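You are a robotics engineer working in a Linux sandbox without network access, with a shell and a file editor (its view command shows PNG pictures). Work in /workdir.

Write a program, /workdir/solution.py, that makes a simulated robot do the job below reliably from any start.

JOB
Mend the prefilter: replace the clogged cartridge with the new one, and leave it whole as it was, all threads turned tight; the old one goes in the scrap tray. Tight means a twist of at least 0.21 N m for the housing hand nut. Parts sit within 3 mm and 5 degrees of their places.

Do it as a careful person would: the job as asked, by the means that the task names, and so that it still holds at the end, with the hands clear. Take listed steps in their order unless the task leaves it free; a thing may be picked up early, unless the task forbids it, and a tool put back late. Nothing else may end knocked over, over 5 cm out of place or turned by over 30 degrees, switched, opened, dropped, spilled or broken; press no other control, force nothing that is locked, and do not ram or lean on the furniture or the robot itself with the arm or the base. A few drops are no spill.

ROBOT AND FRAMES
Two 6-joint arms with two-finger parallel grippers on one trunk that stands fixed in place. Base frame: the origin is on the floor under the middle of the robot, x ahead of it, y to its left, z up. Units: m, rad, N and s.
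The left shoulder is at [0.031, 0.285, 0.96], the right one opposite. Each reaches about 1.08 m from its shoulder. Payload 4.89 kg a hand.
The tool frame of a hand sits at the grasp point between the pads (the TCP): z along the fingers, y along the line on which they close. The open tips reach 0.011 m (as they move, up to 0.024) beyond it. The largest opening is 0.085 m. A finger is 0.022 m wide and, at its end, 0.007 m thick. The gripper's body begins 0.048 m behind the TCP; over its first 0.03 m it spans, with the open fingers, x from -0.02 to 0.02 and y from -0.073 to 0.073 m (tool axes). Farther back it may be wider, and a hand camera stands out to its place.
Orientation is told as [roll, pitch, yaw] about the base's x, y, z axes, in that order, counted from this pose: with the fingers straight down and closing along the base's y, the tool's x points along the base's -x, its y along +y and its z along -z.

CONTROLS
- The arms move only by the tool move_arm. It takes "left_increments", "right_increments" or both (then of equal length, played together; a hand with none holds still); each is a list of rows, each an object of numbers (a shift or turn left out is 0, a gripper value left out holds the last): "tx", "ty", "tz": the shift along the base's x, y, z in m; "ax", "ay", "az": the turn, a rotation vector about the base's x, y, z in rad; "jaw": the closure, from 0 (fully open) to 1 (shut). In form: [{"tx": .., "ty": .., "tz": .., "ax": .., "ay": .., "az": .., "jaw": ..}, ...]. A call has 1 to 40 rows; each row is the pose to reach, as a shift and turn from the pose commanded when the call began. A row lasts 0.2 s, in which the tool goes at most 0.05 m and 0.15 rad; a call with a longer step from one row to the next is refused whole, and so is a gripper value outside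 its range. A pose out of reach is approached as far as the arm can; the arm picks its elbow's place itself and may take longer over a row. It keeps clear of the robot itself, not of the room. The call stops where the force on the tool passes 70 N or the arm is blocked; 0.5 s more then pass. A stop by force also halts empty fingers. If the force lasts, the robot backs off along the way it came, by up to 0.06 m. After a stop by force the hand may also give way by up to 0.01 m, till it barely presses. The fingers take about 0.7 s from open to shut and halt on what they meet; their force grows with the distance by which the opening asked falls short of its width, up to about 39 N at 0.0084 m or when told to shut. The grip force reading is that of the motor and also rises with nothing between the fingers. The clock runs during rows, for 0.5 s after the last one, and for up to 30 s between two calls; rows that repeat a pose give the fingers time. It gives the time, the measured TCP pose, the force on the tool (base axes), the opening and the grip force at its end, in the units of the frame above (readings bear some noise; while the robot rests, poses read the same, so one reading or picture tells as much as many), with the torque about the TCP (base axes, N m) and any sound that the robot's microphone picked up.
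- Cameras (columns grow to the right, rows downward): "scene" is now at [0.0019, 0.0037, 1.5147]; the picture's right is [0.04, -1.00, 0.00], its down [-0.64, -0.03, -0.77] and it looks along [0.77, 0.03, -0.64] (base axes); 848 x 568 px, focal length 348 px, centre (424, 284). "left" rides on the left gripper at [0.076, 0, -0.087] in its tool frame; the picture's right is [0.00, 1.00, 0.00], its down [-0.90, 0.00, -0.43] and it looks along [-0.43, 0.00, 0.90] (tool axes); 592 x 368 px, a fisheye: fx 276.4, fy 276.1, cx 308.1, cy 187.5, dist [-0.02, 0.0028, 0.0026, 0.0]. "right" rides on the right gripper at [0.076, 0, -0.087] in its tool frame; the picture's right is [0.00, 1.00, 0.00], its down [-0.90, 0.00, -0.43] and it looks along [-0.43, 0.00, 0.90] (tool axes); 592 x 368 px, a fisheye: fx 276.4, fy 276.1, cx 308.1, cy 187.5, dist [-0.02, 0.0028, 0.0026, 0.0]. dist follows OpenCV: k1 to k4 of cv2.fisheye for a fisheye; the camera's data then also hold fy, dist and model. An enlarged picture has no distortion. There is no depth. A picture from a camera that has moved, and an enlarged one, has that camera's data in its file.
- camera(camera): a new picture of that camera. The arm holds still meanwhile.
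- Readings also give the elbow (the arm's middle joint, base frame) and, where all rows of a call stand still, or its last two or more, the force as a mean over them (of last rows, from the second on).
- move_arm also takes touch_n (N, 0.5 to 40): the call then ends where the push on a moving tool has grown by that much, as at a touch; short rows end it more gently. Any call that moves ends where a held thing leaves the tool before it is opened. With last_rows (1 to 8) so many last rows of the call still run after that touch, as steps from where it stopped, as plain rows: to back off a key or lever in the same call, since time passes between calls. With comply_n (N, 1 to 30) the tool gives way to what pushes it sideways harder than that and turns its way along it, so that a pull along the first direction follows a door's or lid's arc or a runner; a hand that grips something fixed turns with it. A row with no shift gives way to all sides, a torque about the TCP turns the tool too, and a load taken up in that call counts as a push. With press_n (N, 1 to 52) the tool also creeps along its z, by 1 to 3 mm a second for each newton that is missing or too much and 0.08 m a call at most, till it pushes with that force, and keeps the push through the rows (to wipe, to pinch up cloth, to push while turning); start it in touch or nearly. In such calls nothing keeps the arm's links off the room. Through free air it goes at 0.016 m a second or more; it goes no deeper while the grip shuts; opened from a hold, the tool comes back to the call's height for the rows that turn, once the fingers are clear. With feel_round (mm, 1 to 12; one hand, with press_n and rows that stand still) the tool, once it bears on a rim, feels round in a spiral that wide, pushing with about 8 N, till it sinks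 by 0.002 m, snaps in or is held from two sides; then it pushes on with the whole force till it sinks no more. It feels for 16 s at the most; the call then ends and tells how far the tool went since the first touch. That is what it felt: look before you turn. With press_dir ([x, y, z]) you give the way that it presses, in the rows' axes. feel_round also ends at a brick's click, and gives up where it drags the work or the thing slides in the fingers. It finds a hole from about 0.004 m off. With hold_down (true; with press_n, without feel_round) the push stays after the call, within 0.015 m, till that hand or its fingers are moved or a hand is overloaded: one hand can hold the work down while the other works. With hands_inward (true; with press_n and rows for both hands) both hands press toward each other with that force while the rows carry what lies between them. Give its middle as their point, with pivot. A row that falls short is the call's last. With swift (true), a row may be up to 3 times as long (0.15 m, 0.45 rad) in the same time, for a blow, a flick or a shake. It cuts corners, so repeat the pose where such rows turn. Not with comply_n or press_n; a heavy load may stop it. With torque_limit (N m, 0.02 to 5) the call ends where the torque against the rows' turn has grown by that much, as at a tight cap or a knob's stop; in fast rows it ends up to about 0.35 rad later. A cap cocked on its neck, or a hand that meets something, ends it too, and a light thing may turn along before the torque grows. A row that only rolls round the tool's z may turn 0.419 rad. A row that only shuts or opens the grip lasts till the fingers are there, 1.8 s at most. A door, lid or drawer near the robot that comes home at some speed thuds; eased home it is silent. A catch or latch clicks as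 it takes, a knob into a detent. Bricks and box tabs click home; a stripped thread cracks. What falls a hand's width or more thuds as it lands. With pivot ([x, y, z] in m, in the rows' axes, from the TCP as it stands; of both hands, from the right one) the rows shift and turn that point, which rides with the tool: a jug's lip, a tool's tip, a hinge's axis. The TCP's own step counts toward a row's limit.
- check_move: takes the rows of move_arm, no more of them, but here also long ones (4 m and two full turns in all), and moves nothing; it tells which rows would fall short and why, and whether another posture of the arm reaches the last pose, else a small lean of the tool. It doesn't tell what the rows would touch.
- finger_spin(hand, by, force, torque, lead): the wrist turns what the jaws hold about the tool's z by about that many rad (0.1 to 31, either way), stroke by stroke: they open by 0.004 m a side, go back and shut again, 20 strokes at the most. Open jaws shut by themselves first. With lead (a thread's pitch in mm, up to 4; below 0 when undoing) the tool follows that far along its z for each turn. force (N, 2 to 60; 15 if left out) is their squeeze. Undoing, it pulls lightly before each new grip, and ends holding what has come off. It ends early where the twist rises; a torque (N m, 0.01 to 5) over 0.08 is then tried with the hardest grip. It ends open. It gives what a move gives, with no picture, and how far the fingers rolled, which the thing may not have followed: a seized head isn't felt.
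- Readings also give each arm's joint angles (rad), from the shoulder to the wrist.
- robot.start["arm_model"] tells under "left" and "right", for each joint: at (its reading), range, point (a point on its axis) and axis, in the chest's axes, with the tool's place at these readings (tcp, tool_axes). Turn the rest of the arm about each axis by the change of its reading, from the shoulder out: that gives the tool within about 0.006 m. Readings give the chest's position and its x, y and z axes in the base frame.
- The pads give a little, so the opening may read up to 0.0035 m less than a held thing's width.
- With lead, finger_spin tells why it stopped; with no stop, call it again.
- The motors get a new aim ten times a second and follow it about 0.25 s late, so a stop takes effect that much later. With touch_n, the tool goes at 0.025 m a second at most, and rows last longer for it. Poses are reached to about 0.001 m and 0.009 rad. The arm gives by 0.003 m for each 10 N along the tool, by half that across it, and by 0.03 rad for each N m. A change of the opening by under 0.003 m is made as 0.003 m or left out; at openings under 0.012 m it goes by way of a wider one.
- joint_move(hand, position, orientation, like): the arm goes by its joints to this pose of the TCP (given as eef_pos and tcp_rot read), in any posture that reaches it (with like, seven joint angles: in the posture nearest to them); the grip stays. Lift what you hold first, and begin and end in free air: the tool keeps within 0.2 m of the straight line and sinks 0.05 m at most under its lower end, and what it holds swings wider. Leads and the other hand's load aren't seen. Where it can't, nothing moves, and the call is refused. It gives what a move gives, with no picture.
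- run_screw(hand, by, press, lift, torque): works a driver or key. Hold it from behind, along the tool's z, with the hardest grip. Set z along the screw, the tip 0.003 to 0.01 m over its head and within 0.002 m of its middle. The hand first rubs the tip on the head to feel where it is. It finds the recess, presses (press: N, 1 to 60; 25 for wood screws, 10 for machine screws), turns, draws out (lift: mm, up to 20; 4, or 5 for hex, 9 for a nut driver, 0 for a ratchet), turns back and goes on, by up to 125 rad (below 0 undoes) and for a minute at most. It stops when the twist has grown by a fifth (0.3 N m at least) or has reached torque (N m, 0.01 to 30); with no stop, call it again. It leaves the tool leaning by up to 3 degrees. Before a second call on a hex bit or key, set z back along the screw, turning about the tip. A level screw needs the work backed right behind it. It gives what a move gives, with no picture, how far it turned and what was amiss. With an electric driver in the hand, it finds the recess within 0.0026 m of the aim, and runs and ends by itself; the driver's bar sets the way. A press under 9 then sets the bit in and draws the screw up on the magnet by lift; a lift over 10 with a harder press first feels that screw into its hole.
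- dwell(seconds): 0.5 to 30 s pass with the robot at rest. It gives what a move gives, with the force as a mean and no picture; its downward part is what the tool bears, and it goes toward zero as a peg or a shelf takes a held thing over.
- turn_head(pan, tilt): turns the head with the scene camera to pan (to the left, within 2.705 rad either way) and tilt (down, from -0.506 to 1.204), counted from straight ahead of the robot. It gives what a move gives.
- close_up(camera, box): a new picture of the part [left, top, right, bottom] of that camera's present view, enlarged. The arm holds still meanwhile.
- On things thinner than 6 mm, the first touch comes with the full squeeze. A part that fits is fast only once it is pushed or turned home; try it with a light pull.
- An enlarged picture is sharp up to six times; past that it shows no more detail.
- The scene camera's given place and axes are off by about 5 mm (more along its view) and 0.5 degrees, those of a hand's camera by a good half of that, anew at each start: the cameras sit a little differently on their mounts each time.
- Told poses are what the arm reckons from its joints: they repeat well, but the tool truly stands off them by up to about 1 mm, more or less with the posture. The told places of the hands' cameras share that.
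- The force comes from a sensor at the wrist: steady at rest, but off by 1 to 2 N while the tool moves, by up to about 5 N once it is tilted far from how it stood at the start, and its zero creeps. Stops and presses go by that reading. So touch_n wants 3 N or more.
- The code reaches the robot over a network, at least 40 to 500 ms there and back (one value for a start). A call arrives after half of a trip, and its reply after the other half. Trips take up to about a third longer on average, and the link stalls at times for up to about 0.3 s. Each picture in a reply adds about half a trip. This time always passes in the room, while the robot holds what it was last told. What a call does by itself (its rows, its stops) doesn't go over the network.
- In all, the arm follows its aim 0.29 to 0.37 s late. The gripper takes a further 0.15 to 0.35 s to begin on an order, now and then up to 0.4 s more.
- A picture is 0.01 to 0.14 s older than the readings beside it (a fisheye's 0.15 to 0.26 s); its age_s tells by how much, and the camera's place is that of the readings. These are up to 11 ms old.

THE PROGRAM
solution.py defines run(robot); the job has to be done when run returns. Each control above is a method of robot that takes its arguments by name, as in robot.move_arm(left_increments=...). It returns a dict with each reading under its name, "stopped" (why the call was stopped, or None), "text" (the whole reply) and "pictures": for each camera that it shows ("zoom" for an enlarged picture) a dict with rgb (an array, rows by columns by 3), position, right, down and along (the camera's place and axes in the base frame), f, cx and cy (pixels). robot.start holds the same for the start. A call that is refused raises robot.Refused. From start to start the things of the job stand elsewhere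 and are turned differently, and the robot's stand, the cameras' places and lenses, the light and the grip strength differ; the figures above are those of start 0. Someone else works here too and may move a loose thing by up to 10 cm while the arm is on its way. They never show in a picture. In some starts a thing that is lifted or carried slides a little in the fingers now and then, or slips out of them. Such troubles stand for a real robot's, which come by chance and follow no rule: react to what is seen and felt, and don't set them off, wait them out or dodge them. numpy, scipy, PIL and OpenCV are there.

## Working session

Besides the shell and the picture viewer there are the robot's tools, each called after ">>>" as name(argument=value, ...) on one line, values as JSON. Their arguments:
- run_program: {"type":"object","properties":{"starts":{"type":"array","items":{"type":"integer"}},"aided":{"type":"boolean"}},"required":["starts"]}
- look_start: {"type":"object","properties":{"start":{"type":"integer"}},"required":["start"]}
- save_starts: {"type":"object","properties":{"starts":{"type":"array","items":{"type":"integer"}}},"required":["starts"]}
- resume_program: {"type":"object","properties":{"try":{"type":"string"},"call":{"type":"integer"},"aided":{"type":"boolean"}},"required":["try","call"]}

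Start 0 reads:
time_s: 0.0
left_eef_pos: [0.5306, 0.181, 1.0706]
left_tcp_rot: [-0.002, -0.002, -0.002]
left_contact_force: [-0.2, 0.1, -0.2]
left_wrist_torque: [-0.01, -0.04, 0.0]
left_grip_width: 0.0853
left_finger_force: 0.1
left_joint angles: [0.213, 0.058, 0.0, 1.696, 1.756, 1.569, 0.211]
left_elbow: [0.0829, 0.408, 1.384]
right_eef_pos: [0.598, -0.3229, 1.1368]
right_tcp_rot: [0.002, 0.002, 0.0]
right_contact_force: [0.1, 0.1, -0.2]
right_wrist_torque: [-0.02, 0.01, 0.0]
right_grip_width: 0.0853
right_finger_force: 0.1
right_joint angles: [-0.07, 0.091, 0.0, 1.491, 1.58, 1.569, -0.07]
right_elbow: [0.099, -0.4158, 1.383]
chest position: [-0.0001, 0.0002, 0.9601]
chest axes: [[1.0, 0.0, 0.0], [0.0, 1.0, 0.0], [0.0, 0.0, 1.0]]
head pan, tilt: [0.042, 0.691]
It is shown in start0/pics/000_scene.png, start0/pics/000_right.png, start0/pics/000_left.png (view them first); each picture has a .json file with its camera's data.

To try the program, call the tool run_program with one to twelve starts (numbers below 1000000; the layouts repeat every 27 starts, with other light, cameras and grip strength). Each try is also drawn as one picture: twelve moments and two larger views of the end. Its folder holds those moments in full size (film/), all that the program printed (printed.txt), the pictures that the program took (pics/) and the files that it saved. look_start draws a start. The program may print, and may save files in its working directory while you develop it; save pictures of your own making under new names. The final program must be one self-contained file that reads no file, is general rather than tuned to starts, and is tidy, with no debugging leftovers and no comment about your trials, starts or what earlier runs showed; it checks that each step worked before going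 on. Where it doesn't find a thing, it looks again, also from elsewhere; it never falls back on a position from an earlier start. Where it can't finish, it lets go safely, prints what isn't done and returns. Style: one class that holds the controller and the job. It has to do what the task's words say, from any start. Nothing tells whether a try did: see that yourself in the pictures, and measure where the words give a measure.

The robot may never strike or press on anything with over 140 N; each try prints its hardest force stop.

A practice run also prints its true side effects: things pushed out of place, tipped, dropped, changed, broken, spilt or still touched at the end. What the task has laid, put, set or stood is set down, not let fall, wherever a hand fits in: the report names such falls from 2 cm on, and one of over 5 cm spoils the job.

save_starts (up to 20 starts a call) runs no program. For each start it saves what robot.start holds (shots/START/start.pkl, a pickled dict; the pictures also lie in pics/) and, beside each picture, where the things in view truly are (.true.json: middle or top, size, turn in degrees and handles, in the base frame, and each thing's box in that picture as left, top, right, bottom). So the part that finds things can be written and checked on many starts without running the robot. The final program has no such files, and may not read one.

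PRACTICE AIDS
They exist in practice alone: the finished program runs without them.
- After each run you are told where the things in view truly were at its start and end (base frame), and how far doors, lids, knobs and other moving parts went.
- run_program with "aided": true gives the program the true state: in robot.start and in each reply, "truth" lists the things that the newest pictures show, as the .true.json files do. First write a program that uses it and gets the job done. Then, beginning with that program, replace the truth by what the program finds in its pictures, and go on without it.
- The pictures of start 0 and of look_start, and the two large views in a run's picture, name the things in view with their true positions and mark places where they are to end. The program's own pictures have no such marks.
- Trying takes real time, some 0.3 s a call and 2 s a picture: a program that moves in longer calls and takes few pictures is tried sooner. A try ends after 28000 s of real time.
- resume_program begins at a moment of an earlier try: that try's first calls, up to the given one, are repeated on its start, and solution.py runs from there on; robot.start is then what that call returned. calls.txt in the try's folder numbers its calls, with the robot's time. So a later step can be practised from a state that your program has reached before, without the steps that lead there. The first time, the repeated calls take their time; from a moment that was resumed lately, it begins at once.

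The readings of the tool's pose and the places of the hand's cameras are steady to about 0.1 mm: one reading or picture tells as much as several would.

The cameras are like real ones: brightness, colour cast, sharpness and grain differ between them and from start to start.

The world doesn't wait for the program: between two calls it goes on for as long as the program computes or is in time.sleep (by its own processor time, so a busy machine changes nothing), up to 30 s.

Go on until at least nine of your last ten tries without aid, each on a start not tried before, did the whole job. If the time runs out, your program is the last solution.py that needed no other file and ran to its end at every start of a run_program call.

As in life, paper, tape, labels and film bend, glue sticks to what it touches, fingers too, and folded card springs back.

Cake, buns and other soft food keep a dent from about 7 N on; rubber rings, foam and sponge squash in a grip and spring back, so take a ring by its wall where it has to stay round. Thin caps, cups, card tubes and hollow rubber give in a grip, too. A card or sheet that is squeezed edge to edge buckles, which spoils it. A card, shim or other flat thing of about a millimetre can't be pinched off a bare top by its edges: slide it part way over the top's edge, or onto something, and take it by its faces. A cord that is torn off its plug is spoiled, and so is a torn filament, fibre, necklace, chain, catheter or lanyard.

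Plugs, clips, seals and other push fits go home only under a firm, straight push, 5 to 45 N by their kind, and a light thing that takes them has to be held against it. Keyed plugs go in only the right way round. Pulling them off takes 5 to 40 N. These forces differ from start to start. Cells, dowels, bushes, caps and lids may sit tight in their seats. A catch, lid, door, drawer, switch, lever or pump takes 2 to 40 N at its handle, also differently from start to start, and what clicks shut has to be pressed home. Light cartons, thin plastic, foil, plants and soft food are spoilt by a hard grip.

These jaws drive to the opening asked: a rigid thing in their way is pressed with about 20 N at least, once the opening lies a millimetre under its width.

```bash
cd /workdir; ls -laR . | head -50; for f in start0/pics/*.json; do echo $f; cat $f; echo; done; nproc; free -g; python3 -c "import cv2, scipy, numpy; print(cv2.__version__, scipy.__version__, numpy.__version__)"
```

```text
.:
total 16
drwxr-xr-x  4 agent agent 4096 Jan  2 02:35 .
drwxr-xr-x 22 root  root  4096 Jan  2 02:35 ..
drwxr-xr-x  2 agent agent 4096 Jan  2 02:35 pics
drwxr-xr-x  3 agent agent 4096 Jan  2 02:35 start0

./pics:
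total 8
drwxr-xr-x 2 agent agent 4096 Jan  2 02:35 .
drwxr-xr-x 4 agent agent 4096 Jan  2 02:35 ..

./start0:
total 12
drwxr-xr-x 3 agent agent 4096 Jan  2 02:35 .
drwxr-xr-x 4 agent agent 4096 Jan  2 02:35 ..
drwxr-xr-x 2 agent agent 4096 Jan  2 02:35 pics

./start0/pics:
total 1272
drwxr-xr-x 2 agent agent   4096 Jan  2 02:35 .
drwxr-xr-x 3 agent agent   4096 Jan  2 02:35 ..
-rw-r--r-- 1 agent agent    267 Jan  1  1970 000_left.json
-rw-r--r-- 1 agent agent 288321 Jan  1  1970 000_left.png
-rw-r--r-- 1 agent agent    268 Jan  1  1970 000_right.json
-rw-r--r-- 1 agent agent 261379 Jan  1  1970 000_right.png
-rw-r--r-- 1 agent agent    198 Jan  1  1970 000_scene.json
-rw-r--r-- 1 agent agent 728653 Jan  1  1970 000_scene.png
start0/pics/000_left.json
{"position": [0.4547, 0.1816, 1.1577], "right": [0.001, 1.0, -0.0015], "down": [0.9023, -0.0002, 0.4312], "along": [0.4312, -0.0018, -0.9023], "f": 276.4, "cx": 308.1, "cy": 187.5, "fy": 276.1, "dist": [-0.02, 0.0028, 0.0026, 0.0], "model": "fisheye", "age_s": 0.195}
start0/pics/000_right.json
{"position": [0.5218, -0.3217, 1.2236], "right": [-0.0002, 1.0, 0.0017], "down": [0.9032, -0.0006, 0.4292], "along": [0.4292, 0.0016, -0.9032], "f": 276.4, "cx": 308.1, "cy": 187.5, "fy": 276.1, "dist": [-0.02, 0.0028, 0.0026, 0.0], "model": "fisheye", "age_s": 0.209}
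start0/pics/000_scene.json
{"position": [0.0019, 0.0037, 1.5147], "right": [0.0419, -0.9991, 0.0], "down": [-0.6368, -0.0267, -0.7706], "along": [0.7699, 0.0323, -0.6373], "f": 347.6, "cx": 424.0, "cy": 284.0, "age_s": 0.043}
2
               total        used        free      shared  buff/cache   available
Mem:               3           0           3           0           0           3
Swap:              0           0           0
4.12.0 1.16.1 2.3.5
```

View /workdir/start0/pics/000_scene.png

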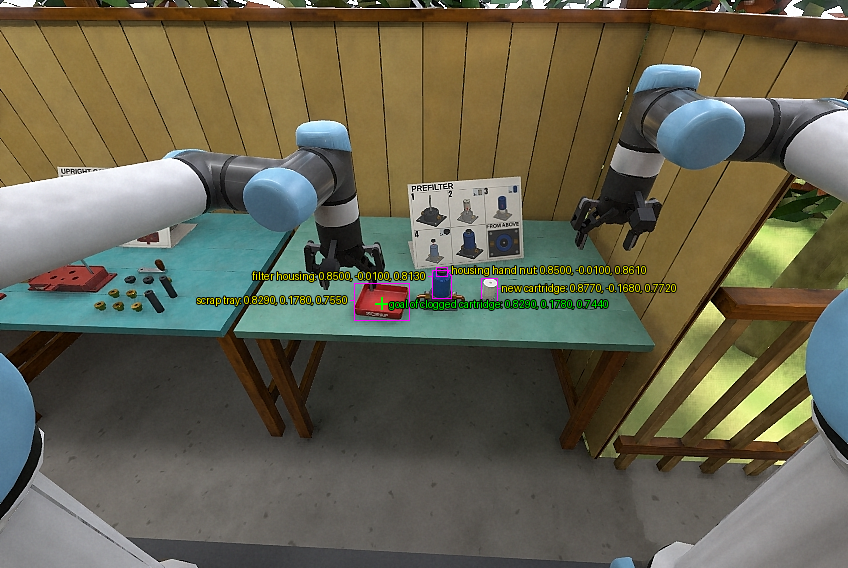

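View /workdir/start0/pics/000_right.png

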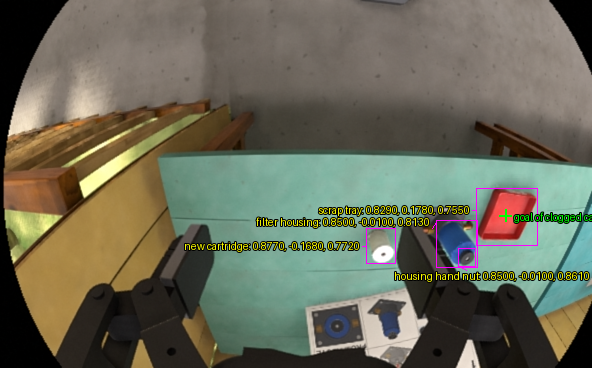

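View /workdir/start0/pics/000_left.png

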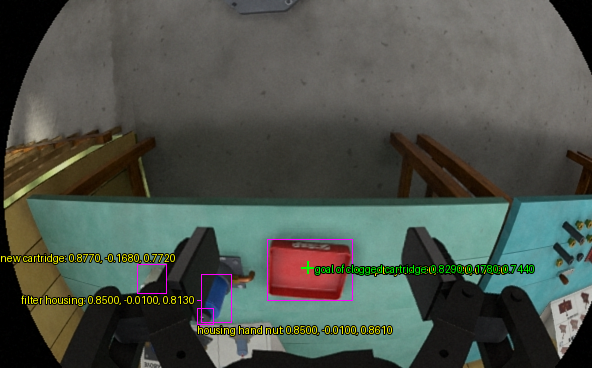

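>>> save_starts(starts=[0,1,2,3,4,5,6,7,8,9,10,11,12,13,14,15,16,17,18,19])

```text
shots/0: start.pkl, pics/000_scene.true.json, pics/000_right.true.json, pics/000_left.true.json
shots/1: start.pkl, pics/000_scene.true.json, pics/000_right.true.json, pics/000_left.true.json
shots/2: start.pkl, pics/000_scene.true.json, pics/000_right.true.json, pics/000_left.true.json
shots/3: start.pkl, pics/000_scene.true.json, pics/000_right.true.json, pics/000_left.true.json
shots/4: start.pkl, pics/000_scene.true.json, pics/000_right.true.json, pics/000_left.true.json
shots/5: start.pkl, pics/000_scene.true.json, pics/000_right.true.json, pics/000_left.true.json
shots/6: start.pkl, pics/000_scene.true.json, pics/000_right.true.json, pics/000_left.true.json
shots/7: start.pkl, pics/000_scene.true.json, pics/000_right.true.json, pics/000_left.true.json
shots/8: start.pkl, pics/000_scene.true.json, pics/000_right.true.json, pics/000_left.true.json
shots/9: start.pkl, pics/000_scene.true.json, pics/000_right.true.json, pics/000_left.true.json
shots/10: start.pkl, pics/000_scene.true.json, pics/000_right.true.json, pics/000_left.true.json
shots/11: start.pkl, pics/000_scene.true.json, pics/000_right.true.json, pics/000_left.true.json
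shots/12: start.pkl, pics/000_scene.true.json, pics/000_right.true.json, pics/000_left.true.json
shots/13: start.pkl, pics/000_scene.true.json, pics/000_right.true.json, pics/000_left.true.json
shots/14: start.pkl, pics/000_scene.true.json, pics/000_right.true.json, pics/000_left.true.json
shots/15: start.pkl, pics/000_scene.true.json, pics/000_right.true.json, pics/000_left.true.json
shots/16: start.pkl, pics/000_scene.true.json, pics/000_right.true.json, pics/000_left.true.json
shots/17: start.pkl, pics/000_scene.true.json, pics/000_right.true.json, pics/000_left.true.json
shots/18: start.pkl, pics/000_scene.true.json, pics/000_right.true.json, pics/000_left.true.json
shots/19: start.pkl, pics/000_scene.true.json, pics/000_right.true.json, pics/000_left.true.json
```

```bash
cd /workdir; cat > solution.py <<'EOF'
import numpy as np
def run(robot):
    s = robot.start
    print({k: v for k, v in s.items() if k not in ("pictures",)})
    r = robot.close_up(camera="scene", box=[400, 170, 540, 270])
    print(r["text"])
    r = robot.close_up(camera="scene", box=[400, 250, 510, 325])
    r = robot.close_up(camera="scene", box=[345, 260, 455, 335])
    print({k: v for k, v in r.items() if k not in ("pictures",)})
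    print({k: v for k, v in r["pictures"]["zoom"].items() if k != "rgb"}, r["pictures"]["zoom"]["rgb"].shape)
EOF
```

```text
(no output)
```

>>> run_program(starts=[0], aided=true)

```text
start 0: the program ran to its end; ended at 0 s after 3 calls; force stops 0; side effects: none; picture: runs/002_start0/film.png
truly, at the start (base frame, m): new cartridge middle [0.877, -0.168, 0.772], turned 56.0 degrees; filter housing middle [0.85, -0.01, 0.813], turned -90.0 degrees; housing hand nut middle [0.85, -0.01, 0.861], turned -90.0 degrees; scrap tray inside top [0.829, 0.178, 0.744], turned -6.0 degrees; scrap tray middle [0.829, 0.178, 0.755], turned -96.0 degrees
truly, at the end (base frame, m): new cartridge middle [0.877, -0.168, 0.772], turned 56.0 degrees; filter housing middle [0.85, -0.01, 0.813], turned -90.0 degrees; housing hand nut middle [0.85, -0.01, 0.861], turned -90.0 degrees; scrap tray inside top [0.829, 0.178, 0.744], turned -6.0 degrees; scrap tray middle [0.829, 0.178, 0.755], turned -96.0 degrees
5477], [0.0, 0.0], [0.03491, 2.86234], [-1.15192, 4.76475], [-2.96706, 2.96706], [-3.05433, 3.05433]], 'point': [[0.06, 0.42, 0.0], [0.0309, 0.2851, 0.0], [0.0309, 0.2851, 0.0], [0.0827, 0.408, 0.4243], [0.4594, 0.3268, 0.3525], [0.4326, 0.2027, 0.3525], [0.5305, 0.1814, 0.2527]], 'axis': [[0.0, 0.0, -1.0], [0.2105, 0.9776, 0.0], [0.0, 0.0, 0.0], [0.2105, 0.9776, 0.0], [-0.2105, -0.9776, 0.0], [0.9776, -0.2105, 0.0015], [-0.0011, 0.002, 1.0]], 'slides': [False, False, False, False, False, False, False], 'tcp': [0.5307, 0.1811, 0.1106], 'tool_axes': [[-1.0, 0.0016, -0.0011], [0.0016, 1.0, -0.002], [0.0011, -0.002, -1.0]]}, 'right': {'at': [-0.06929, 0.09023, 0.0, 1.49121, 1.58005, 1.56975, -0.06894], 'range': [[-2.96706, 2.96706], [-1.65806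, 1.95477], [0.0, 0.0], [0.03491, 2.86234], [-1.15192, 4.76475], [-2.96706, 2.96706], [-3.05433, 3.05433]], 'point': [[0.06, -0.42, 0.0], [0.0696, -0.2823, 0.0], [0.0696, -0.2823, 0.0], [0.0987, -0.4157, 0.4233], [0.4898, -0.4428, 0.4191], [0.4986, -0.3161, 0.4191], [0.5982, -0.323, 0.3189]], 'axis': [[0.0, 0.0, 1.0], [0.0693, 0.9976, 0.0], [0.0, 0.0, 0.0], [0.0693, 0.9976, 0.0], [-0.0693, -0.9976, 0.0], [-0.9976, 0.0693, 0.0015], [-0.0014, 0.0011, -1.0]], 'slides': [False, False, False, False, False, False, False], 'tcp': [0.598, -0.3228, 0.1769], 'tool_axes': [[-1.0, 0.0004, 0.0014], [0.0004, 1.0, 0.0011], [-0.0014, 0.0011, -1.0]]}}}
5.68 times; it has an f, cx and cy of its own
{'stopped': None, 'text': '7.57 times; it has an f, cx and cy of its own', '7.57 times; it has an f, cx and cy of its own': '', 'truth': [{'name': 'new cartridge', 'centre': [0.877, -0.168, 0.772], 'size': [0.044, 0.042, 0.064], 'yaw': 56.0, 'tilt': 0, 'foot_top_z': [0.74, 0.804]}, {'name': 'filter housing', 'centre': [0.85, -0.01, 0.813], 'size': [0.058, 0.057, 0.078], 'yaw': -90.0, 'tilt': 0, 'foot_top_z': [0.774, 0.852]}, {'name': 'housing hand nut', 'centre': [0.85, -0.01, 0.861], 'size': [0.032, 0.032, 0.019], 'yaw': -90.0, 'tilt': 0, 'foot_top_z': [0.852, 0.871]}, {'name': 'scrap tray inside', 'top': [0.829, 0.178, 0.744], 'size': [0.12, 0.14], 'yaw': -6.0}, {'name': 'scrap tray', 'centre': [0.829, 0.178, 0.755], 'size': [0.15, 0.13, 0.03], 'yaw': -96.0, 'tilt': 0, 'foot_top_z': [0.74, 0.77]}]}
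{'position': array([0.0019, 0.0037, 1.5147]), 'right': array([ 0.0419, -0.9991,  0.    ]), 'down': array([-0.6368, -0.0267, -0.7706]), 'along': array([ 0.7699,  0.0323, -0.6373]), 'f': 2632.5, 'cx': 605.8, 'cy': 181.8, 'age_s': 0.031} (568, 848, 3)
```

>>> save_starts(starts=[20,21,22,23,24,25,26])

```text
shots/20: start.pkl, pics/000_scene.true.json, pics/000_right.true.json, pics/000_left.true.json
shots/21: start.pkl, pics/000_scene.true.json, pics/000_right.true.json, pics/000_left.true.json
shots/22: start.pkl, pics/000_scene.true.json, pics/000_right.true.json, pics/000_left.true.json
shots/23: start.pkl, pics/000_scene.true.json, pics/000_right.true.json, pics/000_left.true.json
shots/24: start.pkl, pics/000_scene.true.json, pics/000_right.true.json, pics/000_left.true.json
shots/25: start.pkl, pics/000_scene.true.json, pics/000_right.true.json, pics/000_left.true.json
shots/26: start.pkl, pics/000_scene.true.json, pics/000_right.true.json, pics/000_left.true.json
```

```bash
cd /workdir; ls -R runs/002_start0; cat runs/002_start0/printed.txt | head -c 6000; cat runs/002_start0/calls.txt; cat shots/0/pics/000_scene.true.json
```

```text
runs/002_start0:
calls.txt
film
film.png
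pics
printed.txt
solution.py

runs/002_start0/film:
00_0s.png
01_0s.png
02_0s.png
03_0s.png
04_0s.png
05_0s.png
06_0s.png
07_0s.png
08_0s.png
09_0s.png
10_0s.png
11_0s.png

runs/002_start0/pics:
000_left.json
000_left.png
000_right.json
000_right.png
000_scene.json
000_scene.png
001_zoom.json
001_zoom.png
002_zoom.json
002_zoom.png
003_zoom.json
003_zoom.png
{'stopped': None, 'text': 'time_s: 0.0\nleft_eef_pos: [0.5306, 0.181, 1.0706]\nleft_tcp_rot: [-0.002, -0.002, -0.002]\nleft_contact_force: [-0.2, 0.1, -0.2]\nleft_wrist_torque: [-0.01, -0.04, 0.0]\nleft_grip_width: 0.0853\nleft_finger_force: 0.1\nleft_joint angles: [0.213, 0.058, 0.0, 1.696, 1.756, 1.569, 0.211]\nleft_elbow: [0.0829, 0.408, 1.384]\nright_eef_pos: [0.598, -0.3229, 1.1368]\nright_tcp_rot: [0.002, 0.002, 0.0]\nright_contact_force: [0.1, 0.1, -0.2]\nright_wrist_torque: [-0.02, 0.01, 0.0]\nright_grip_width: 0.0853\nright_finger_force: 0.1\nright_joint angles: [-0.07, 0.091, 0.0, 1.491, 1.58, 1.569, -0.07]\nright_elbow: [0.099, -0.4158, 1.383]\nchest position: [-0.0001, 0.0002, 0.9601]\nchest axes: [[1.0, 0.0, 0.0], [0.0, 1.0, 0.0], [0.0, 0.0, 1.0]]\nhead pan, tilt: [0.042, 0.691]', 'time_s': 0.0, 'left_eef_pos': [0.5306, 0.181, 1.0706], 'left_tcp_rot': [-0.002, -0.002, -0.002], 'left_contact_force': [-0.2, 0.1, -0.2], 'left_wrist_torque': [-0.01, -0.04, 0.0], 'left_grip_width': 0.0853, 'left_finger_force': 0.1, 'left_joint angles': [0.213, 0.058, 0.0, 1.696, 1.756, 1.569, 0.211], 'left_elbow': [0.0829, 0.408, 1.384], 'right_eef_pos': [0.598, -0.3229, 1.1368], 'right_tcp_rot': [0.002, 0.002, 0.0], 'right_contact_force': [0.1, 0.1, -0.2], 'right_wrist_torque': [-0.02, 0.01, 0.0], 'right_grip_width': 0.0853, 'right_finger_force': 0.1, 'right_joint angles': [-0.07, 0.091, 0.0, 1.491, 1.58, 1.569, -0.07], 'right_elbow':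 [0.099, -0.4158, 1.383], 'chest position': [-0.0001, 0.0002, 0.9601], 'chest axes': [[1.0, 0.0, 0.0], [0.0, 1.0, 0.0], [0.0, 0.0, 1.0]], 'head pan, tilt': [0.042, 0.691], 'truth': [{'name': 'new cartridge', 'centre': [0.877, -0.168, 0.772], 'size': [0.044, 0.042, 0.064], 'yaw': 56.0, 'tilt': 0, 'foot_top_z': [0.74, 0.804]}, {'name': 'filter housing', 'centre': [0.85, -0.01, 0.813], 'size': [0.058, 0.057, 0.078], 'yaw': -90.0, 'tilt': 0, 'foot_top_z': [0.774, 0.852]}, {'name': 'housing hand nut', 'centre': [0.85, -0.01, 0.861], 'size': [0.032, 0.032, 0.019], 'yaw': -90.0, 'tilt': 0, 'foot_top_z': [0.852, 0.871]}, {'name': 'scrap tray inside', 'top': [0.829, 0.178, 0.744], 'size': [0.12, 0.14], 'yaw': -6.0}, {'name': 'scrap tray', 'centre': [0.829, 0.178, 0.755], 'size': [0.15, 0.13, 0.03], 'yaw': -96.0, 'tilt': 0, 'foot_top_z': [0.74, 0.77]}], 'arm_model': {'left': {'at': [0.21206, 0.05812, 0.00017, 1.69681, 1.75632, 1.56905, 0.21049], 'range': [[-2.96706, 2.96706], [-1.65806, 1.95477], [0.0, 0.0], [0.03491, 2.86234], [-1.15192, 4.76475], [-2.96706, 2.96706], [-3.05433, 3.05433]], 'point': [[0.06, 0.42, 0.0], [0.0309, 0.2851, 0.0], [0.0309, 0.2851, 0.0], [0.0827, 0.408, 0.4243], [0.4594, 0.3268, 0.3525], [0.4326, 0.2027, 0.3525], [0.5305, 0.1814, 0.2527]], 'axis': [[0.0, 0.0, -1.0], [0.2105, 0.9776, 0.0], [0.0, 0.0, 0.0], [0.2105, 0.9776, 0.0], [-0.2105, -0.9776, 0.0], [0.9776, -0.2105, 0.0015], [-0.0011, 0.002, 1.0]], 'slides': [False, False, False, False, False, False, False], 'tcp': [0.5307, 0.1811, 0.1106], 'tool_axes': [[-1.0, 0.0016, -0.0011], [0.0016, 1.0, -0.002], [0.0011, -0.002, -1.0]]}, 'right': {'at': [-0.06929, 0.09023, 0.0, 1.49121, 1.58005, 1.56975, -0.06894], 'range': [[-2.96706, 2.96706], [-1.65806, 1.95477], [0.0, 0.0], [0.03491, 2.86234], [-1.15192, 4.76475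], [-2.96706, 2.96706], [-3.05433, 3.05433]], 'point': [[0.06, -0.42, 0.0], [0.0696, -0.2823, 0.0], [0.0696, -0.2823, 0.0], [0.0987, -0.4157, 0.4233], [0.4898, -0.4428, 0.4191], [0.4986, -0.3161, 0.4191], [0.5982, -0.323, 0.3189]], 'axis': [[0.0, 0.0, 1.0], [0.0693, 0.9976, 0.0], [0.0, 0.0, 0.0], [0.0693, 0.9976, 0.0], [-0.0693, -0.9976, 0.0], [-0.9976, 0.0693, 0.0015], [-0.0014, 0.0011, -1.0]], 'slides': [False, False, False, False, False, False, False], 'tcp': [0.598, -0.3228, 0.1769], 'tool_axes': [[-1.0, 0.0004, 0.0014], [0.0004, 1.0, 0.0011], [-0.0014, 0.0011, -1.0]]}}}
5.68 times; it has an f, cx and cy of its own
{'stopped': None, 'text': '7.57 times; it has an f, cx and cy of its own', '7.57 times; it has an f, cx and cy of its own': '', 'truth': [{'name': 'new cartridge', 'centre': [0.877, -0.168, 0.772], 'size': [0.044, 0.042, 0.064], 'yaw': 56.0, 'tilt': 0, 'foot_top_z': [0.74, 0.804]}, {'name': 'filter housing', 'centre': [0.85, -0.01, 0.813], 'size': [0.058, 0.057, 0.078], 'yaw': -90.0, 'tilt': 0, 'foot_top_z': [0.774, 0.852]}, {'name': 'housing hand nut', 'centre': [0.85, -0.01, 0.861], 'size': [0.032, 0.032, 0.019], 'yaw': -90.0, 'tilt': 0, 'foot_top_z': [0.852, 0.871]}, {'name': 'scrap tray inside', 'top': [0.829, 0.178, 0.744], 'size': [0.12, 0.14], 'yaw': -6.0}, {'name': 'scrap tray', 'centre': [0.829, 0.178, 0.755], 'size': [0.15, 0.13, 0.03], 'yaw': -96.0, 'tilt': 0, 'foot_top_z': [0.74, 0.77]}]}
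{'position': array([0.0019, 0.0037, 1.5147]), 'right': array([ 0.0419, -0.9991,  0.    ]), 'down': array([-0.6368, -0.0267, -0.7706]), 'along': array([ 0.7699,  0.0323, -0.6373]), 'f': 2632.5, 'cx': 605.8, 'cy': 181.8, 'age_s': 0.031} (568, 848, 3)
1 0.1 s close_up
2 0.2 s close_up
3 0.3 s close_up
{"time_s": 0.0, "things": [{"name": "new cartridge", "centre": [0.877, -0.168, 0.772], "size": [0.044, 0.042, 0.064], "yaw": 56.0, "tilt": 0, "foot_top_z": [0.74, 0.804], "box": [481, 278, 497, 302]}, {"name": "filter housing", "centre": [0.85, -0.01, 0.813], "size": [0.058, 0.057, 0.078], "yaw": -90.0, "tilt": 0, "foot_top_z": [0.774, 0.852], "box": [432, 270, 451, 298]}, {"name": "housing hand nut", "centre": [0.85, -0.01, 0.861], "size": [0.032, 0.032, 0.019], "yaw": -90.0, "tilt": 0, "foot_top_z": [0.852, 0.871], "box": [436, 267, 447, 276]}, {"name": "scrap tray inside", "top": [0.829, 0.178, 0.744], "size": [0.12, 0.14], "yaw": -6.0}, {"name": "scrap tray", "centre": [0.829, 0.178, 0.755], "size": [0.15, 0.13, 0.03], "yaw": -96.0, "tilt": 0, "foot_top_z": [0.74, 0.77], "box": [354, 283, 409, 320]}]}
```

View /workdir/runs/002_start0/pics/001_zoom.png

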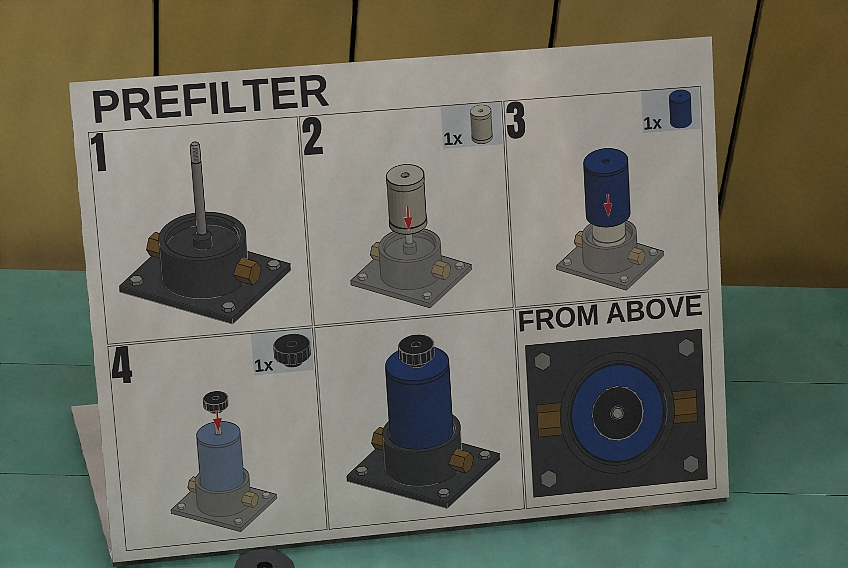

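View /workdir/runs/002_start0/pics/002_zoom.png

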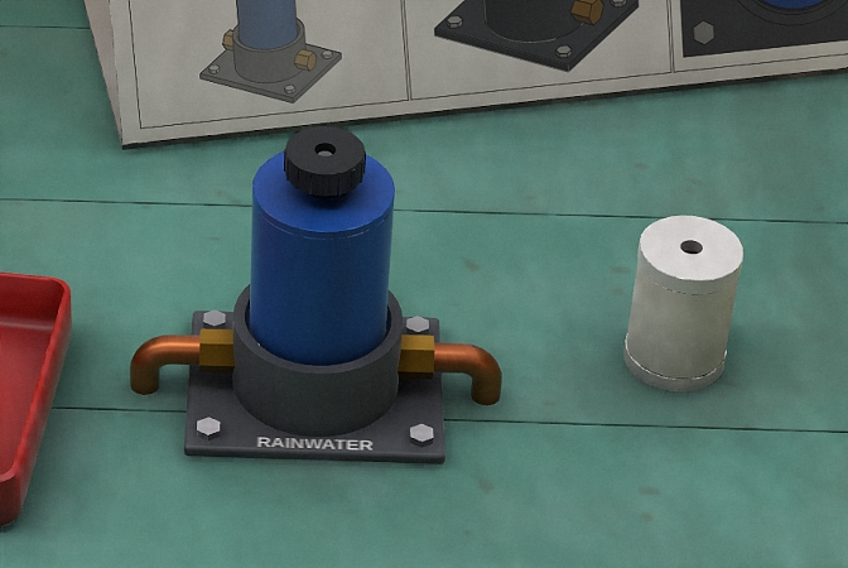

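View /workdir/runs/002_start0/film.png

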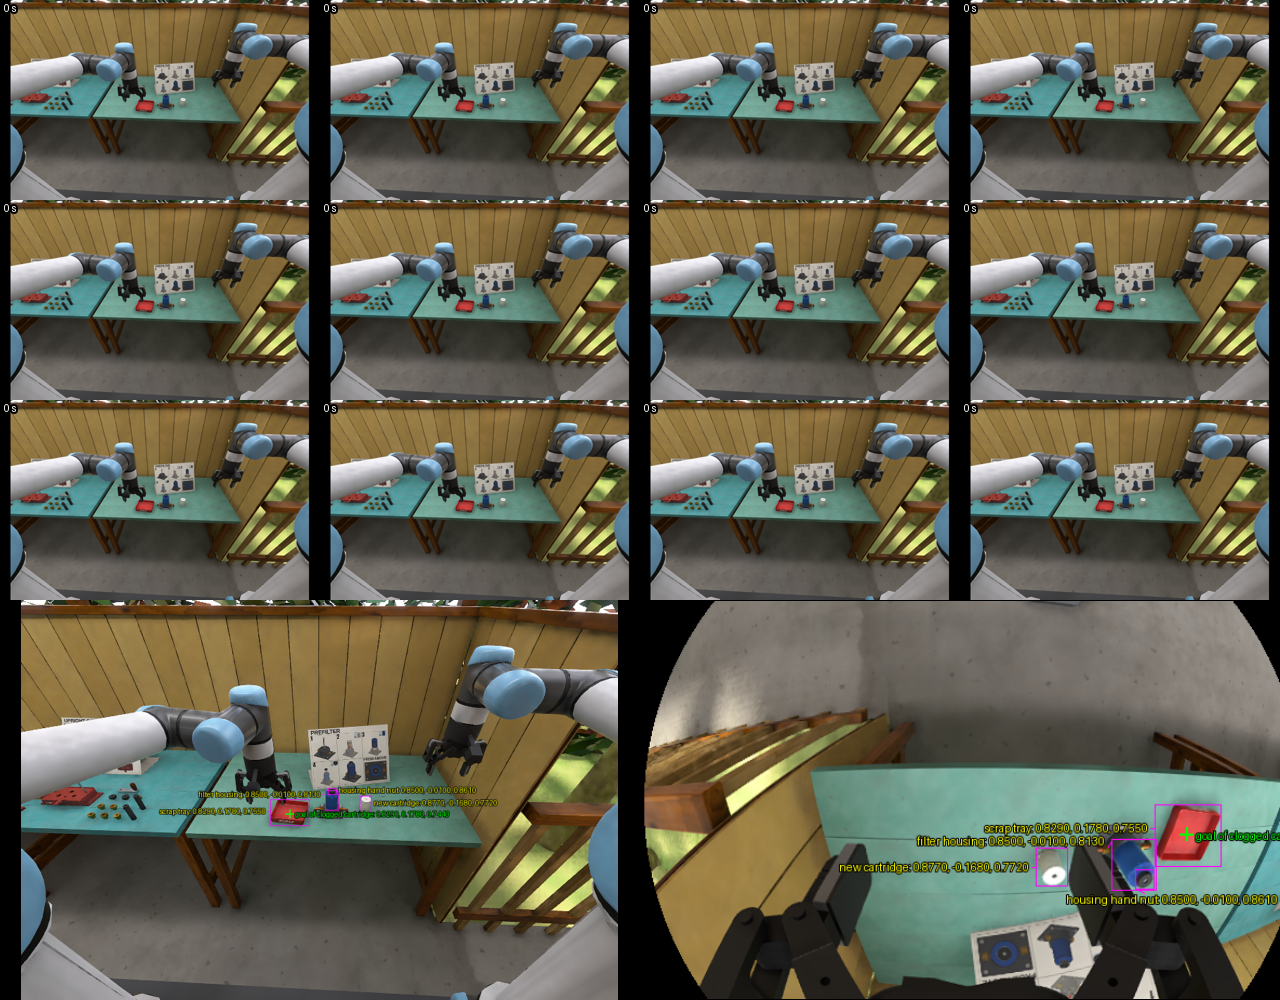

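```bash
cd /workdir; cat > tab.py <<'EOF'
import json,pickle,glob
import numpy as np
for i in range(27):
    s=pickle.load(open(f'shots/{i}/start.pkl','rb'))
    th={}
    for c in ('scene','left','right'):
        for t in json.load(open(f'shots/{i}/pics/000_{c}.true.json'))['things']:
            th[t['name']]=t
    print(i,'L',s['left_eef_pos'],'R',s['right_eef_pos'],'chest',s['chest position'],s['head pan, tilt'])
    for n,t in th.items():
        print('   ',n,t.get('centre',t.get('top')),t['size'],t['yaw'],t.get('foot_top_z'))
EOF
python3 tab.py
```

```text
0 L [0.5306, 0.181, 1.0706] R [0.598, -0.3229, 1.1368] chest [-0.0001, 0.0002, 0.9601] [0.042, 0.691]
    new cartridge [0.877, -0.168, 0.772] [0.044, 0.042, 0.064] 56.0 [0.74, 0.804]
    filter housing [0.85, -0.01, 0.813] [0.058, 0.057, 0.078] -90.0 [0.774, 0.852]
    housing hand nut [0.85, -0.01, 0.861] [0.032, 0.032, 0.019] -90.0 [0.852, 0.871]
    scrap tray inside [0.829, 0.178, 0.744] [0.12, 0.14] -6.0 None
    scrap tray [0.829, 0.178, 0.755] [0.15, 0.13, 0.03] -96.0 [0.74, 0.77]
1 L [0.6508, 0.4069, 1.0651] R [0.5326, -0.1736, 1.0537] chest [0.0002, 0.0001, 0.96] [0.204, 0.763]
    new cartridge [0.739, 0.08, 0.772] [0.044, 0.042, 0.064] -155.0 [0.74, 0.804]
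    filter housing [0.8, -0.01, 0.813] [0.058, 0.057, 0.078] -90.0 [0.774, 0.852]
    housing hand nut [0.8, -0.01, 0.861] [0.032, 0.032, 0.019] -90.0 [0.852, 0.871]
    scrap tray inside [0.806, 0.257, 0.744] [0.12, 0.14] 12.0 None
    scrap tray [0.806, 0.257, 0.755] [0.15, 0.13, 0.03] -78.0 [0.74, 0.77]
2 L [0.5297, 0.3099, 1.1167] R [0.5414, -0.1443, 1.1448] chest [0.0001, -0.0, 0.9599] [-0.044, 0.567]
    new cartridge [0.928, -0.109, 0.772] [0.044, 0.042, 0.064] -105.0 [0.74, 0.804]
    filter housing [0.85, 0.09, 0.813] [0.058, 0.057, 0.078] -90.0 [0.774, 0.852]
    housing hand nut [0.85, 0.09, 0.861] [0.032, 0.032, 0.019] -90.0 [0.852, 0.871]
    scrap tray inside [0.933, 0.272, 0.744] [0.12, 0.14] -4.0 None
3 L [0.5065, 0.2408, 1.1456] R [0.5176, -0.2147, 1.1417] chest [0.0001, -0.0, 0.96] [0.143, 0.778]
    new cartridge [0.747, -0.111, 0.772] [0.044, 0.042, 0.064] -158.0 [0.74, 0.804]
    filter housing [0.85, -0.06, 0.813] [0.058, 0.057, 0.078] -90.0 [0.774, 0.852]
    housing hand nut [0.85, -0.06, 0.861] [0.032, 0.032, 0.019] -90.0 [0.852, 0.871]
    scrap tray inside [0.853, 0.174, 0.744] [0.12, 0.14] 21.0 None
4 L [0.5791, 0.237, 1.0559] R [0.5159, -0.3265, 1.1166] chest [0.0001, -0.0001, 0.96] [-0.152, 0.691]
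    new cartridge [0.853, -0.268, 0.772] [0.044, 0.042, 0.064] 123.0 [0.74, 0.804]
    filter housing [0.75, -0.06, 0.813] [0.058, 0.057, 0.078] -90.0 [0.774, 0.852]
    housing hand nut [0.75, -0.06, 0.861] [0.032, 0.032, 0.019] -90.0 [0.852, 0.871]
    scrap tray inside [0.733, 0.195, 0.744] [0.12, 0.14] 37.0 None
    scrap tray [0.733, 0.195, 0.755] [0.15, 0.13, 0.03] -53.0 [0.74, 0.77]
5 L [0.6637, 0.3954, 1.0665] R [0.5457, -0.1281, 1.0578] chest [0.0001, -0.0, 0.96] [0.405, 0.78]
    new cartridge [0.759, 0.202, 0.772] [0.044, 0.042, 0.064] 114.0 [0.74, 0.804]
    filter housing [0.85, 0.09, 0.813] [0.058, 0.057, 0.078] -90.0 [0.774, 0.852]
    housing hand nut [0.85, 0.09, 0.861] [0.032, 0.032, 0.019] -90.0 [0.852, 0.871]
    scrap tray inside [0.812, 0.357, 0.744] [0.12, 0.14] -29.0 None
    scrap tray [0.812, 0.357, 0.755] [0.15, 0.13, 0.03] -119.0 [0.74, 0.77]
6 L [0.5201, 0.2095, 1.0955] R [0.5547, -0.2557, 1.1282] chest [-0.0001, -0.0001, 0.9602] [0.014, 0.784]
    new cartridge [0.635, -0.037, 0.772] [0.044, 0.042, 0.064] 38.0 [0.74, 0.804]
    filter housing [0.75, -0.01, 0.813] [0.058, 0.057, 0.078] -90.0 [0.774, 0.852]
    housing hand nut [0.75, -0.01, 0.861] [0.032, 0.032, 0.019] -90.0 [0.852, 0.871]
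    scrap tray inside [0.748, 0.191, 0.744] [0.12, 0.14] -8.0 None
    scrap tray [0.748, 0.191, 0.755] [0.15, 0.13, 0.03] -98.0 [0.74, 0.77]
7 L [0.582, 0.1562, 1.0577] R [0.5741, -0.3397, 1.0582] chest [-0.0001, 0.0, 0.96] [0.073, 0.766]
    new cartridge [0.768, -0.201, 0.772] [0.044, 0.042, 0.064] -41.0 [0.74, 0.804]
    filter housing [0.75, -0.06, 0.813] [0.058, 0.057, 0.078] -90.0 [0.774, 0.852]
    housing hand nut [0.75, -0.06, 0.861] [0.032, 0.032, 0.019] -90.0 [0.852, 0.871]
    scrap tray inside [0.743, 0.18, 0.744] [0.12, 0.14] -32.0 None
    scrap tray [0.743, 0.18, 0.755] [0.15, 0.13, 0.03] -122.0 [0.74, 0.77]
8 L [0.5615, 0.2675, 1.0633] R [0.5437, -0.1369, 1.0653] chest [-0.0001, -0.0003, 0.9599] [0.157, 0.752]
    new cartridge [0.716, -0.097, 0.772] [0.044, 0.042, 0.064] 122.0 [0.74, 0.804]
    filter housing [0.8, 0.04, 0.813] [0.058, 0.057, 0.078] -90.0 [0.774, 0.852]
    housing hand nut [0.8, 0.04, 0.861] [0.032, 0.032, 0.019] -90.0 [0.852, 0.871]
    scrap tray inside [0.831, 0.29, 0.744] [0.12, 0.14] 8.0 None
    scrap tray [0.831, 0.29, 0.755] [0.15, 0.13, 0.03] -82.0 [0.74, 0.77]
9 L [0.6513, 0.2493, 1.0838] R [0.5419, -0.1425, 1.1173] chest [0.0001, 0.0001, 0.96] [0.063, 0.707]
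    new cartridge [0.808, -0.11, 0.772] [0.044, 0.042, 0.064] 34.0 [0.74, 0.804]
    filter housing [0.85, 0.04, 0.813] [0.058, 0.057, 0.078] -90.0 [0.774, 0.852]
    housing hand nut [0.85, 0.04, 0.861] [0.032, 0.032, 0.019] -90.0 [0.852, 0.871]
    scrap tray inside [0.816, 0.192, 0.744] [0.12, 0.14] 16.0 None
    scrap tray [0.816, 0.192, 0.755] [0.15, 0.13, 0.03] -74.0 [0.74, 0.77]
10 L [0.5206, 0.2072, 1.1476] R [0.5539, -0.3327, 1.0716] chest [-0.0001, 0.0002, 0.9599] [0.007, 0.738]
    new cartridge [0.713, -0.21, 0.772] [0.044, 0.042, 0.064] 43.0 [0.74, 0.804]
    filter housing [0.8, -0.11, 0.813] [0.058, 0.057, 0.078] -90.0 [0.774, 0.852]
    housing hand nut [0.8, -0.11, 0.861] [0.032, 0.032, 0.019] -90.0 [0.852, 0.871]
    scrap tray inside [0.782, 0.143, 0.744] [0.12, 0.14] -5.0 None
11 L [0.4752, 0.2979, 1.1072] R [0.5384, -0.1547, 1.0798] chest [-0.0001, 0.0001, 0.9601] [0.131, 0.749]
    new cartridge [0.725, -0.097, 0.772] [0.044, 0.042, 0.064] 163.0 [0.74, 0.804]
    filter housing [0.8, 0.04, 0.813] [0.058, 0.057, 0.078] -90.0 [0.774, 0.852]
    housing hand nut [0.8, 0.04, 0.861] [0.032, 0.032, 0.019] -90.0 [0.852, 0.871]
    scrap tray inside [0.76, 0.211, 0.744] [0.12, 0.14] 21.0 None
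12 L [0.5258, 0.1937, 1.1396] R [0.5195, -0.2086, 1.1388] chest [-0.0, 0.0, 0.9598] [0.023, 0.737]
    new cartridge [0.835, -0.255, 0.772] [0.044, 0.042, 0.064] -156.0 [0.74, 0.804]
    filter housing [0.8, -0.06, 0.813] [0.058, 0.057, 0.078] -90.0 [0.774, 0.852]
    housing hand nut [0.8, -0.06, 0.861] [0.032, 0.032, 0.019] -90.0 [0.852, 0.871]
    scrap tray inside [0.811, 0.125, 0.744] [0.12, 0.14] 19.0 None
13 L [0.4983, 0.2556, 1.0623] R [0.5479, -0.1185, 1.0924] chest [0.0, -0.0, 0.9601] [0.169, 0.7]
    new cartridge [0.832, -0.042, 0.772] [0.044, 0.042, 0.064] 168.0 [0.74, 0.804]
    filter housing [0.85, 0.09, 0.813] [0.058, 0.057, 0.078] -90.0 [0.774, 0.852]
    housing hand nut [0.85, 0.09, 0.861] [0.032, 0.032, 0.019] -90.0 [0.852, 0.871]
    scrap tray inside [0.827, 0.328, 0.744] [0.12, 0.14] 13.0 None
14 L [0.536, 0.1669, 1.0524] R [0.5032, -0.2473, 1.1515] chest [-0.0001, 0.0, 0.9601] [-0.07, 0.735]
    new cartridge [0.705, -0.239, 0.772] [0.044, 0.042, 0.064] -37.0 [0.74, 0.804]
    filter housing [0.8, -0.11, 0.813] [0.058, 0.057, 0.078] -90.0 [0.774, 0.852]
    housing hand nut [0.8, -0.11, 0.861] [0.032, 0.032, 0.019] -90.0 [0.852, 0.871]
    scrap tray inside [0.804, 0.079, 0.744] [0.12, 0.14] -26.0 None
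    scrap tray [0.804, 0.079, 0.755] [0.15, 0.13, 0.03] -116.0 [0.74, 0.77]
15 L [0.5804, 0.3078, 1.1423] R [0.5682, -0.2537, 1.1069] chest [0.0001, 0.0002, 0.9599] [0.094, 0.764]
    new cartridge [0.752, -0.152, 0.772] [0.044, 0.042, 0.064] 68.0 [0.74, 0.804]
    filter housing [0.8, -0.01, 0.813] [0.058, 0.057, 0.078] -90.0 [0.774, 0.852]
    housing hand nut [0.8, -0.01, 0.861] [0.032, 0.032, 0.019] -90.0 [0.852, 0.871]
    scrap tray inside [0.872, 0.15, 0.744] [0.12, 0.14] -12.0 None
16 L [0.6142, 0.1909, 1.0858] R [0.5694, -0.3597, 1.0532] chest [-0.0, -0.0, 0.9599] [-0.037, 0.717]
    new cartridge [0.747, -0.24, 0.772] [0.044, 0.042, 0.064] 170.0 [0.74, 0.804]
    filter housing [0.8, -0.06, 0.813] [0.058, 0.057, 0.078] -90.0 [0.774, 0.852]
    housing hand nut [0.8, -0.06, 0.861] [0.032, 0.032, 0.019] -90.0 [0.852, 0.871]
    scrap tray inside [0.803, 0.159, 0.744] [0.12, 0.14] 2.0 None
    scrap tray [0.803, 0.159, 0.755] [0.15, 0.13, 0.03] -88.0 [0.74, 0.77]
17 L [0.5606, 0.2886, 1.097] R [0.6127, -0.1999, 1.1094] chest [-0.0, -0.0001, 0.96] [0.22, 0.567]
    new cartridge [0.908, -0.075, 0.772] [0.044, 0.042, 0.064] -90.0 [0.74, 0.804]
    filter housing [0.85, 0.04, 0.813] [0.058, 0.057, 0.078] -90.0 [0.774, 0.852]
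    housing hand nut [0.85, 0.04, 0.861] [0.032, 0.032, 0.019] -90.0 [0.852, 0.871]
    scrap tray inside [0.859, 0.23, 0.744] [0.12, 0.14] -31.0 None
18 L [0.579, 0.2107, 1.1108] R [0.5648, -0.2436, 1.1502] chest [0.0, -0.0001, 0.9599] [-0.079, 0.707]
    new cartridge [0.767, -0.284, 0.772] [0.044, 0.042, 0.064] 14.0 [0.74, 0.804]
    filter housing [0.85, -0.06, 0.813] [0.058, 0.057, 0.078] -90.0 [0.774, 0.852]
    housing hand nut [0.85, -0.06, 0.861] [0.032, 0.032, 0.019] -90.0 [0.852, 0.871]
    scrap tray inside [0.848, 0.098, 0.744] [0.12, 0.14] -7.0 None
19 L [0.5517, 0.1027, 1.0947] R [0.6398, -0.4051, 1.0772] chest [-0.0, 0.0001, 0.96] [-0.059, 0.75]
    new cartridge [0.793, -0.267, 0.772] [0.044, 0.042, 0.064] -146.0 [0.74, 0.804]
    filter housing [0.8, -0.11, 0.813] [0.058, 0.057, 0.078] -90.0 [0.774, 0.852]
    housing hand nut [0.8, -0.11, 0.861] [0.032, 0.032, 0.019] -90.0 [0.852, 0.871]
    scrap tray inside [0.743, 0.115, 0.744] [0.12, 0.14] 7.0 None
    scrap tray [0.743, 0.115, 0.755] [0.15, 0.13, 0.03] -83.0 [0.74, 0.77]
20 L [0.6097, 0.253, 1.0499] R [0.6312, -0.334, 1.0855] chest [-0.0001, 0.0, 0.9601] [-0.258, 0.548]
    new cartridge [0.843, -0.211, 0.772] [0.044, 0.042, 0.064] -149.0 [0.74, 0.804]
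    filter housing [0.85, -0.06, 0.813] [0.058, 0.057, 0.078] -90.0 [0.774, 0.852]
    housing hand nut [0.85, -0.06, 0.861] [0.032, 0.032, 0.019] -90.0 [0.852, 0.871]
    scrap tray inside [0.838, 0.134, 0.744] [0.12, 0.14] -21.0 None
    scrap tray [0.838, 0.134, 0.755] [0.15, 0.13, 0.03] -111.0 [0.74, 0.77]
21 L [0.5825, 0.3192, 1.1485] R [0.5098, -0.2335, 1.1388] chest [0.0001, 0.0, 0.96] [-0.035, 0.569]
    new cartridge [0.887, -0.226, 0.772] [0.044, 0.042, 0.064] -26.0 [0.74, 0.804]
    filter housing [0.85, 0.04, 0.813] [0.058, 0.057, 0.078] -90.0 [0.774, 0.852]
    housing hand nut [0.85, 0.04, 0.861] [0.032, 0.032, 0.019] -90.0 [0.852, 0.871]
    scrap tray inside [0.795, 0.281, 0.744] [0.12, 0.14] 7.0 None
22 L [0.5235, 0.2008, 1.131] R [0.5958, -0.2264, 1.1371] chest [-0.0001, 0.0001, 0.9601] [0.145, 0.792]
    new cartridge [0.883, -0.163, 0.772] [0.044, 0.042, 0.064] 112.0 [0.74, 0.804]
    filter housing [0.75, -0.06, 0.813] [0.058, 0.057, 0.078] -90.0 [0.774, 0.852]
    housing hand nut [0.75, -0.06, 0.861] [0.032, 0.032, 0.019] -90.0 [0.852, 0.871]
    scrap tray inside [0.757, 0.188, 0.744] [0.12, 0.14] 18.0 None
    scrap tray [0.757, 0.188, 0.755] [0.15, 0.13, 0.03] -72.0 [0.74, 0.77]
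23 L [0.5135, 0.2257, 1.1497] R [0.5632, -0.3375, 1.126] chest [0.0, -0.0002, 0.96] [0.059, 0.738]
    new cartridge [0.792, -0.212, 0.772] [0.044, 0.042, 0.064] -87.0 [0.74, 0.804]
    filter housing [0.85, -0.06, 0.813] [0.058, 0.057, 0.078] -90.0 [0.774, 0.852]
    housing hand nut [0.85, -0.06, 0.861] [0.032, 0.032, 0.019] -90.0 [0.852, 0.871]
    scrap tray inside [0.8, 0.13, 0.744] [0.12, 0.14] -12.0 None
24 L [0.6221, 0.2813, 1.0502] R [0.6298, -0.2914, 1.0936] chest [0.0003, -0.0002, 0.96] [0.103, 0.737]
    new cartridge [0.817, -0.151, 0.772] [0.044, 0.042, 0.064] 129.0 [0.74, 0.804]
    filter housing [0.8, -0.01, 0.813] [0.058, 0.057, 0.078] -90.0 [0.774, 0.852]
    housing hand nut [0.8, -0.01, 0.861] [0.032, 0.032, 0.019] -90.0 [0.852, 0.871]
    scrap tray inside [0.773, 0.22, 0.744] [0.12, 0.14] -27.0 None
    scrap tray [0.773, 0.22, 0.755] [0.15, 0.13, 0.03] -117.0 [0.74, 0.77]
25 L [0.4942, 0.2657, 1.1106] R [0.5305, -0.181, 1.138] chest [-0.0001, -0.0001, 0.96] [0.295, 0.548]
    new cartridge [0.75, -0.132, 0.772] [0.044, 0.042, 0.064] 149.0 [0.74, 0.804]
    filter housing [0.85, 0.04, 0.813] [0.058, 0.057, 0.078] -90.0 [0.774, 0.852]
    housing hand nut [0.85, 0.04, 0.861] [0.032, 0.032, 0.019] -90.0 [0.852, 0.871]
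    scrap tray inside [0.826, 0.295, 0.744] [0.12, 0.14] -8.0 None
26 L [0.5033, 0.2472, 1.1098] R [0.6145, -0.2531, 1.0481] chest [0.0001, 0.0001, 0.96] [-0.07, 0.801]
    new cartridge [0.853, -0.264, 0.772] [0.044, 0.042, 0.064] 118.0 [0.74, 0.804]
    filter housing [0.8, -0.01, 0.813] [0.058, 0.057, 0.078] -90.0 [0.774, 0.852]
    housing hand nut [0.8, -0.01, 0.861] [0.032, 0.032, 0.019] -90.0 [0.852, 0.871]
    scrap tray inside [0.798, 0.176, 0.744] [0.12, 0.14] 7.0 None
```

```bash
cd /workdir; mkdir -p v; cat > mont.py <<'EOF'
import json,pickle,glob,cv2
import numpy as np
ims=[]
for i in range(27):
    s=pickle.load(open(f'shots/{i}/start.pkl','rb'))
    p=s['pictures']['scene']
    im=p['rgb'][...,::-1].copy()
    cv2.putText(im,str(i),(10,40),0,1.5,(0,0,255),3)
    ims.append(cv2.resize(im,(636,426),interpolation=cv2.INTER_AREA))
for k in range(3):
    g=ims[9*k:9*k+9]
    cv2.imwrite(f'v/m{k}.png',np.vstack([np.hstack(g[3*j:3*j+3]) for j in range(3)]))
EOF
python3 mont.py
```

```text
(no output)
```

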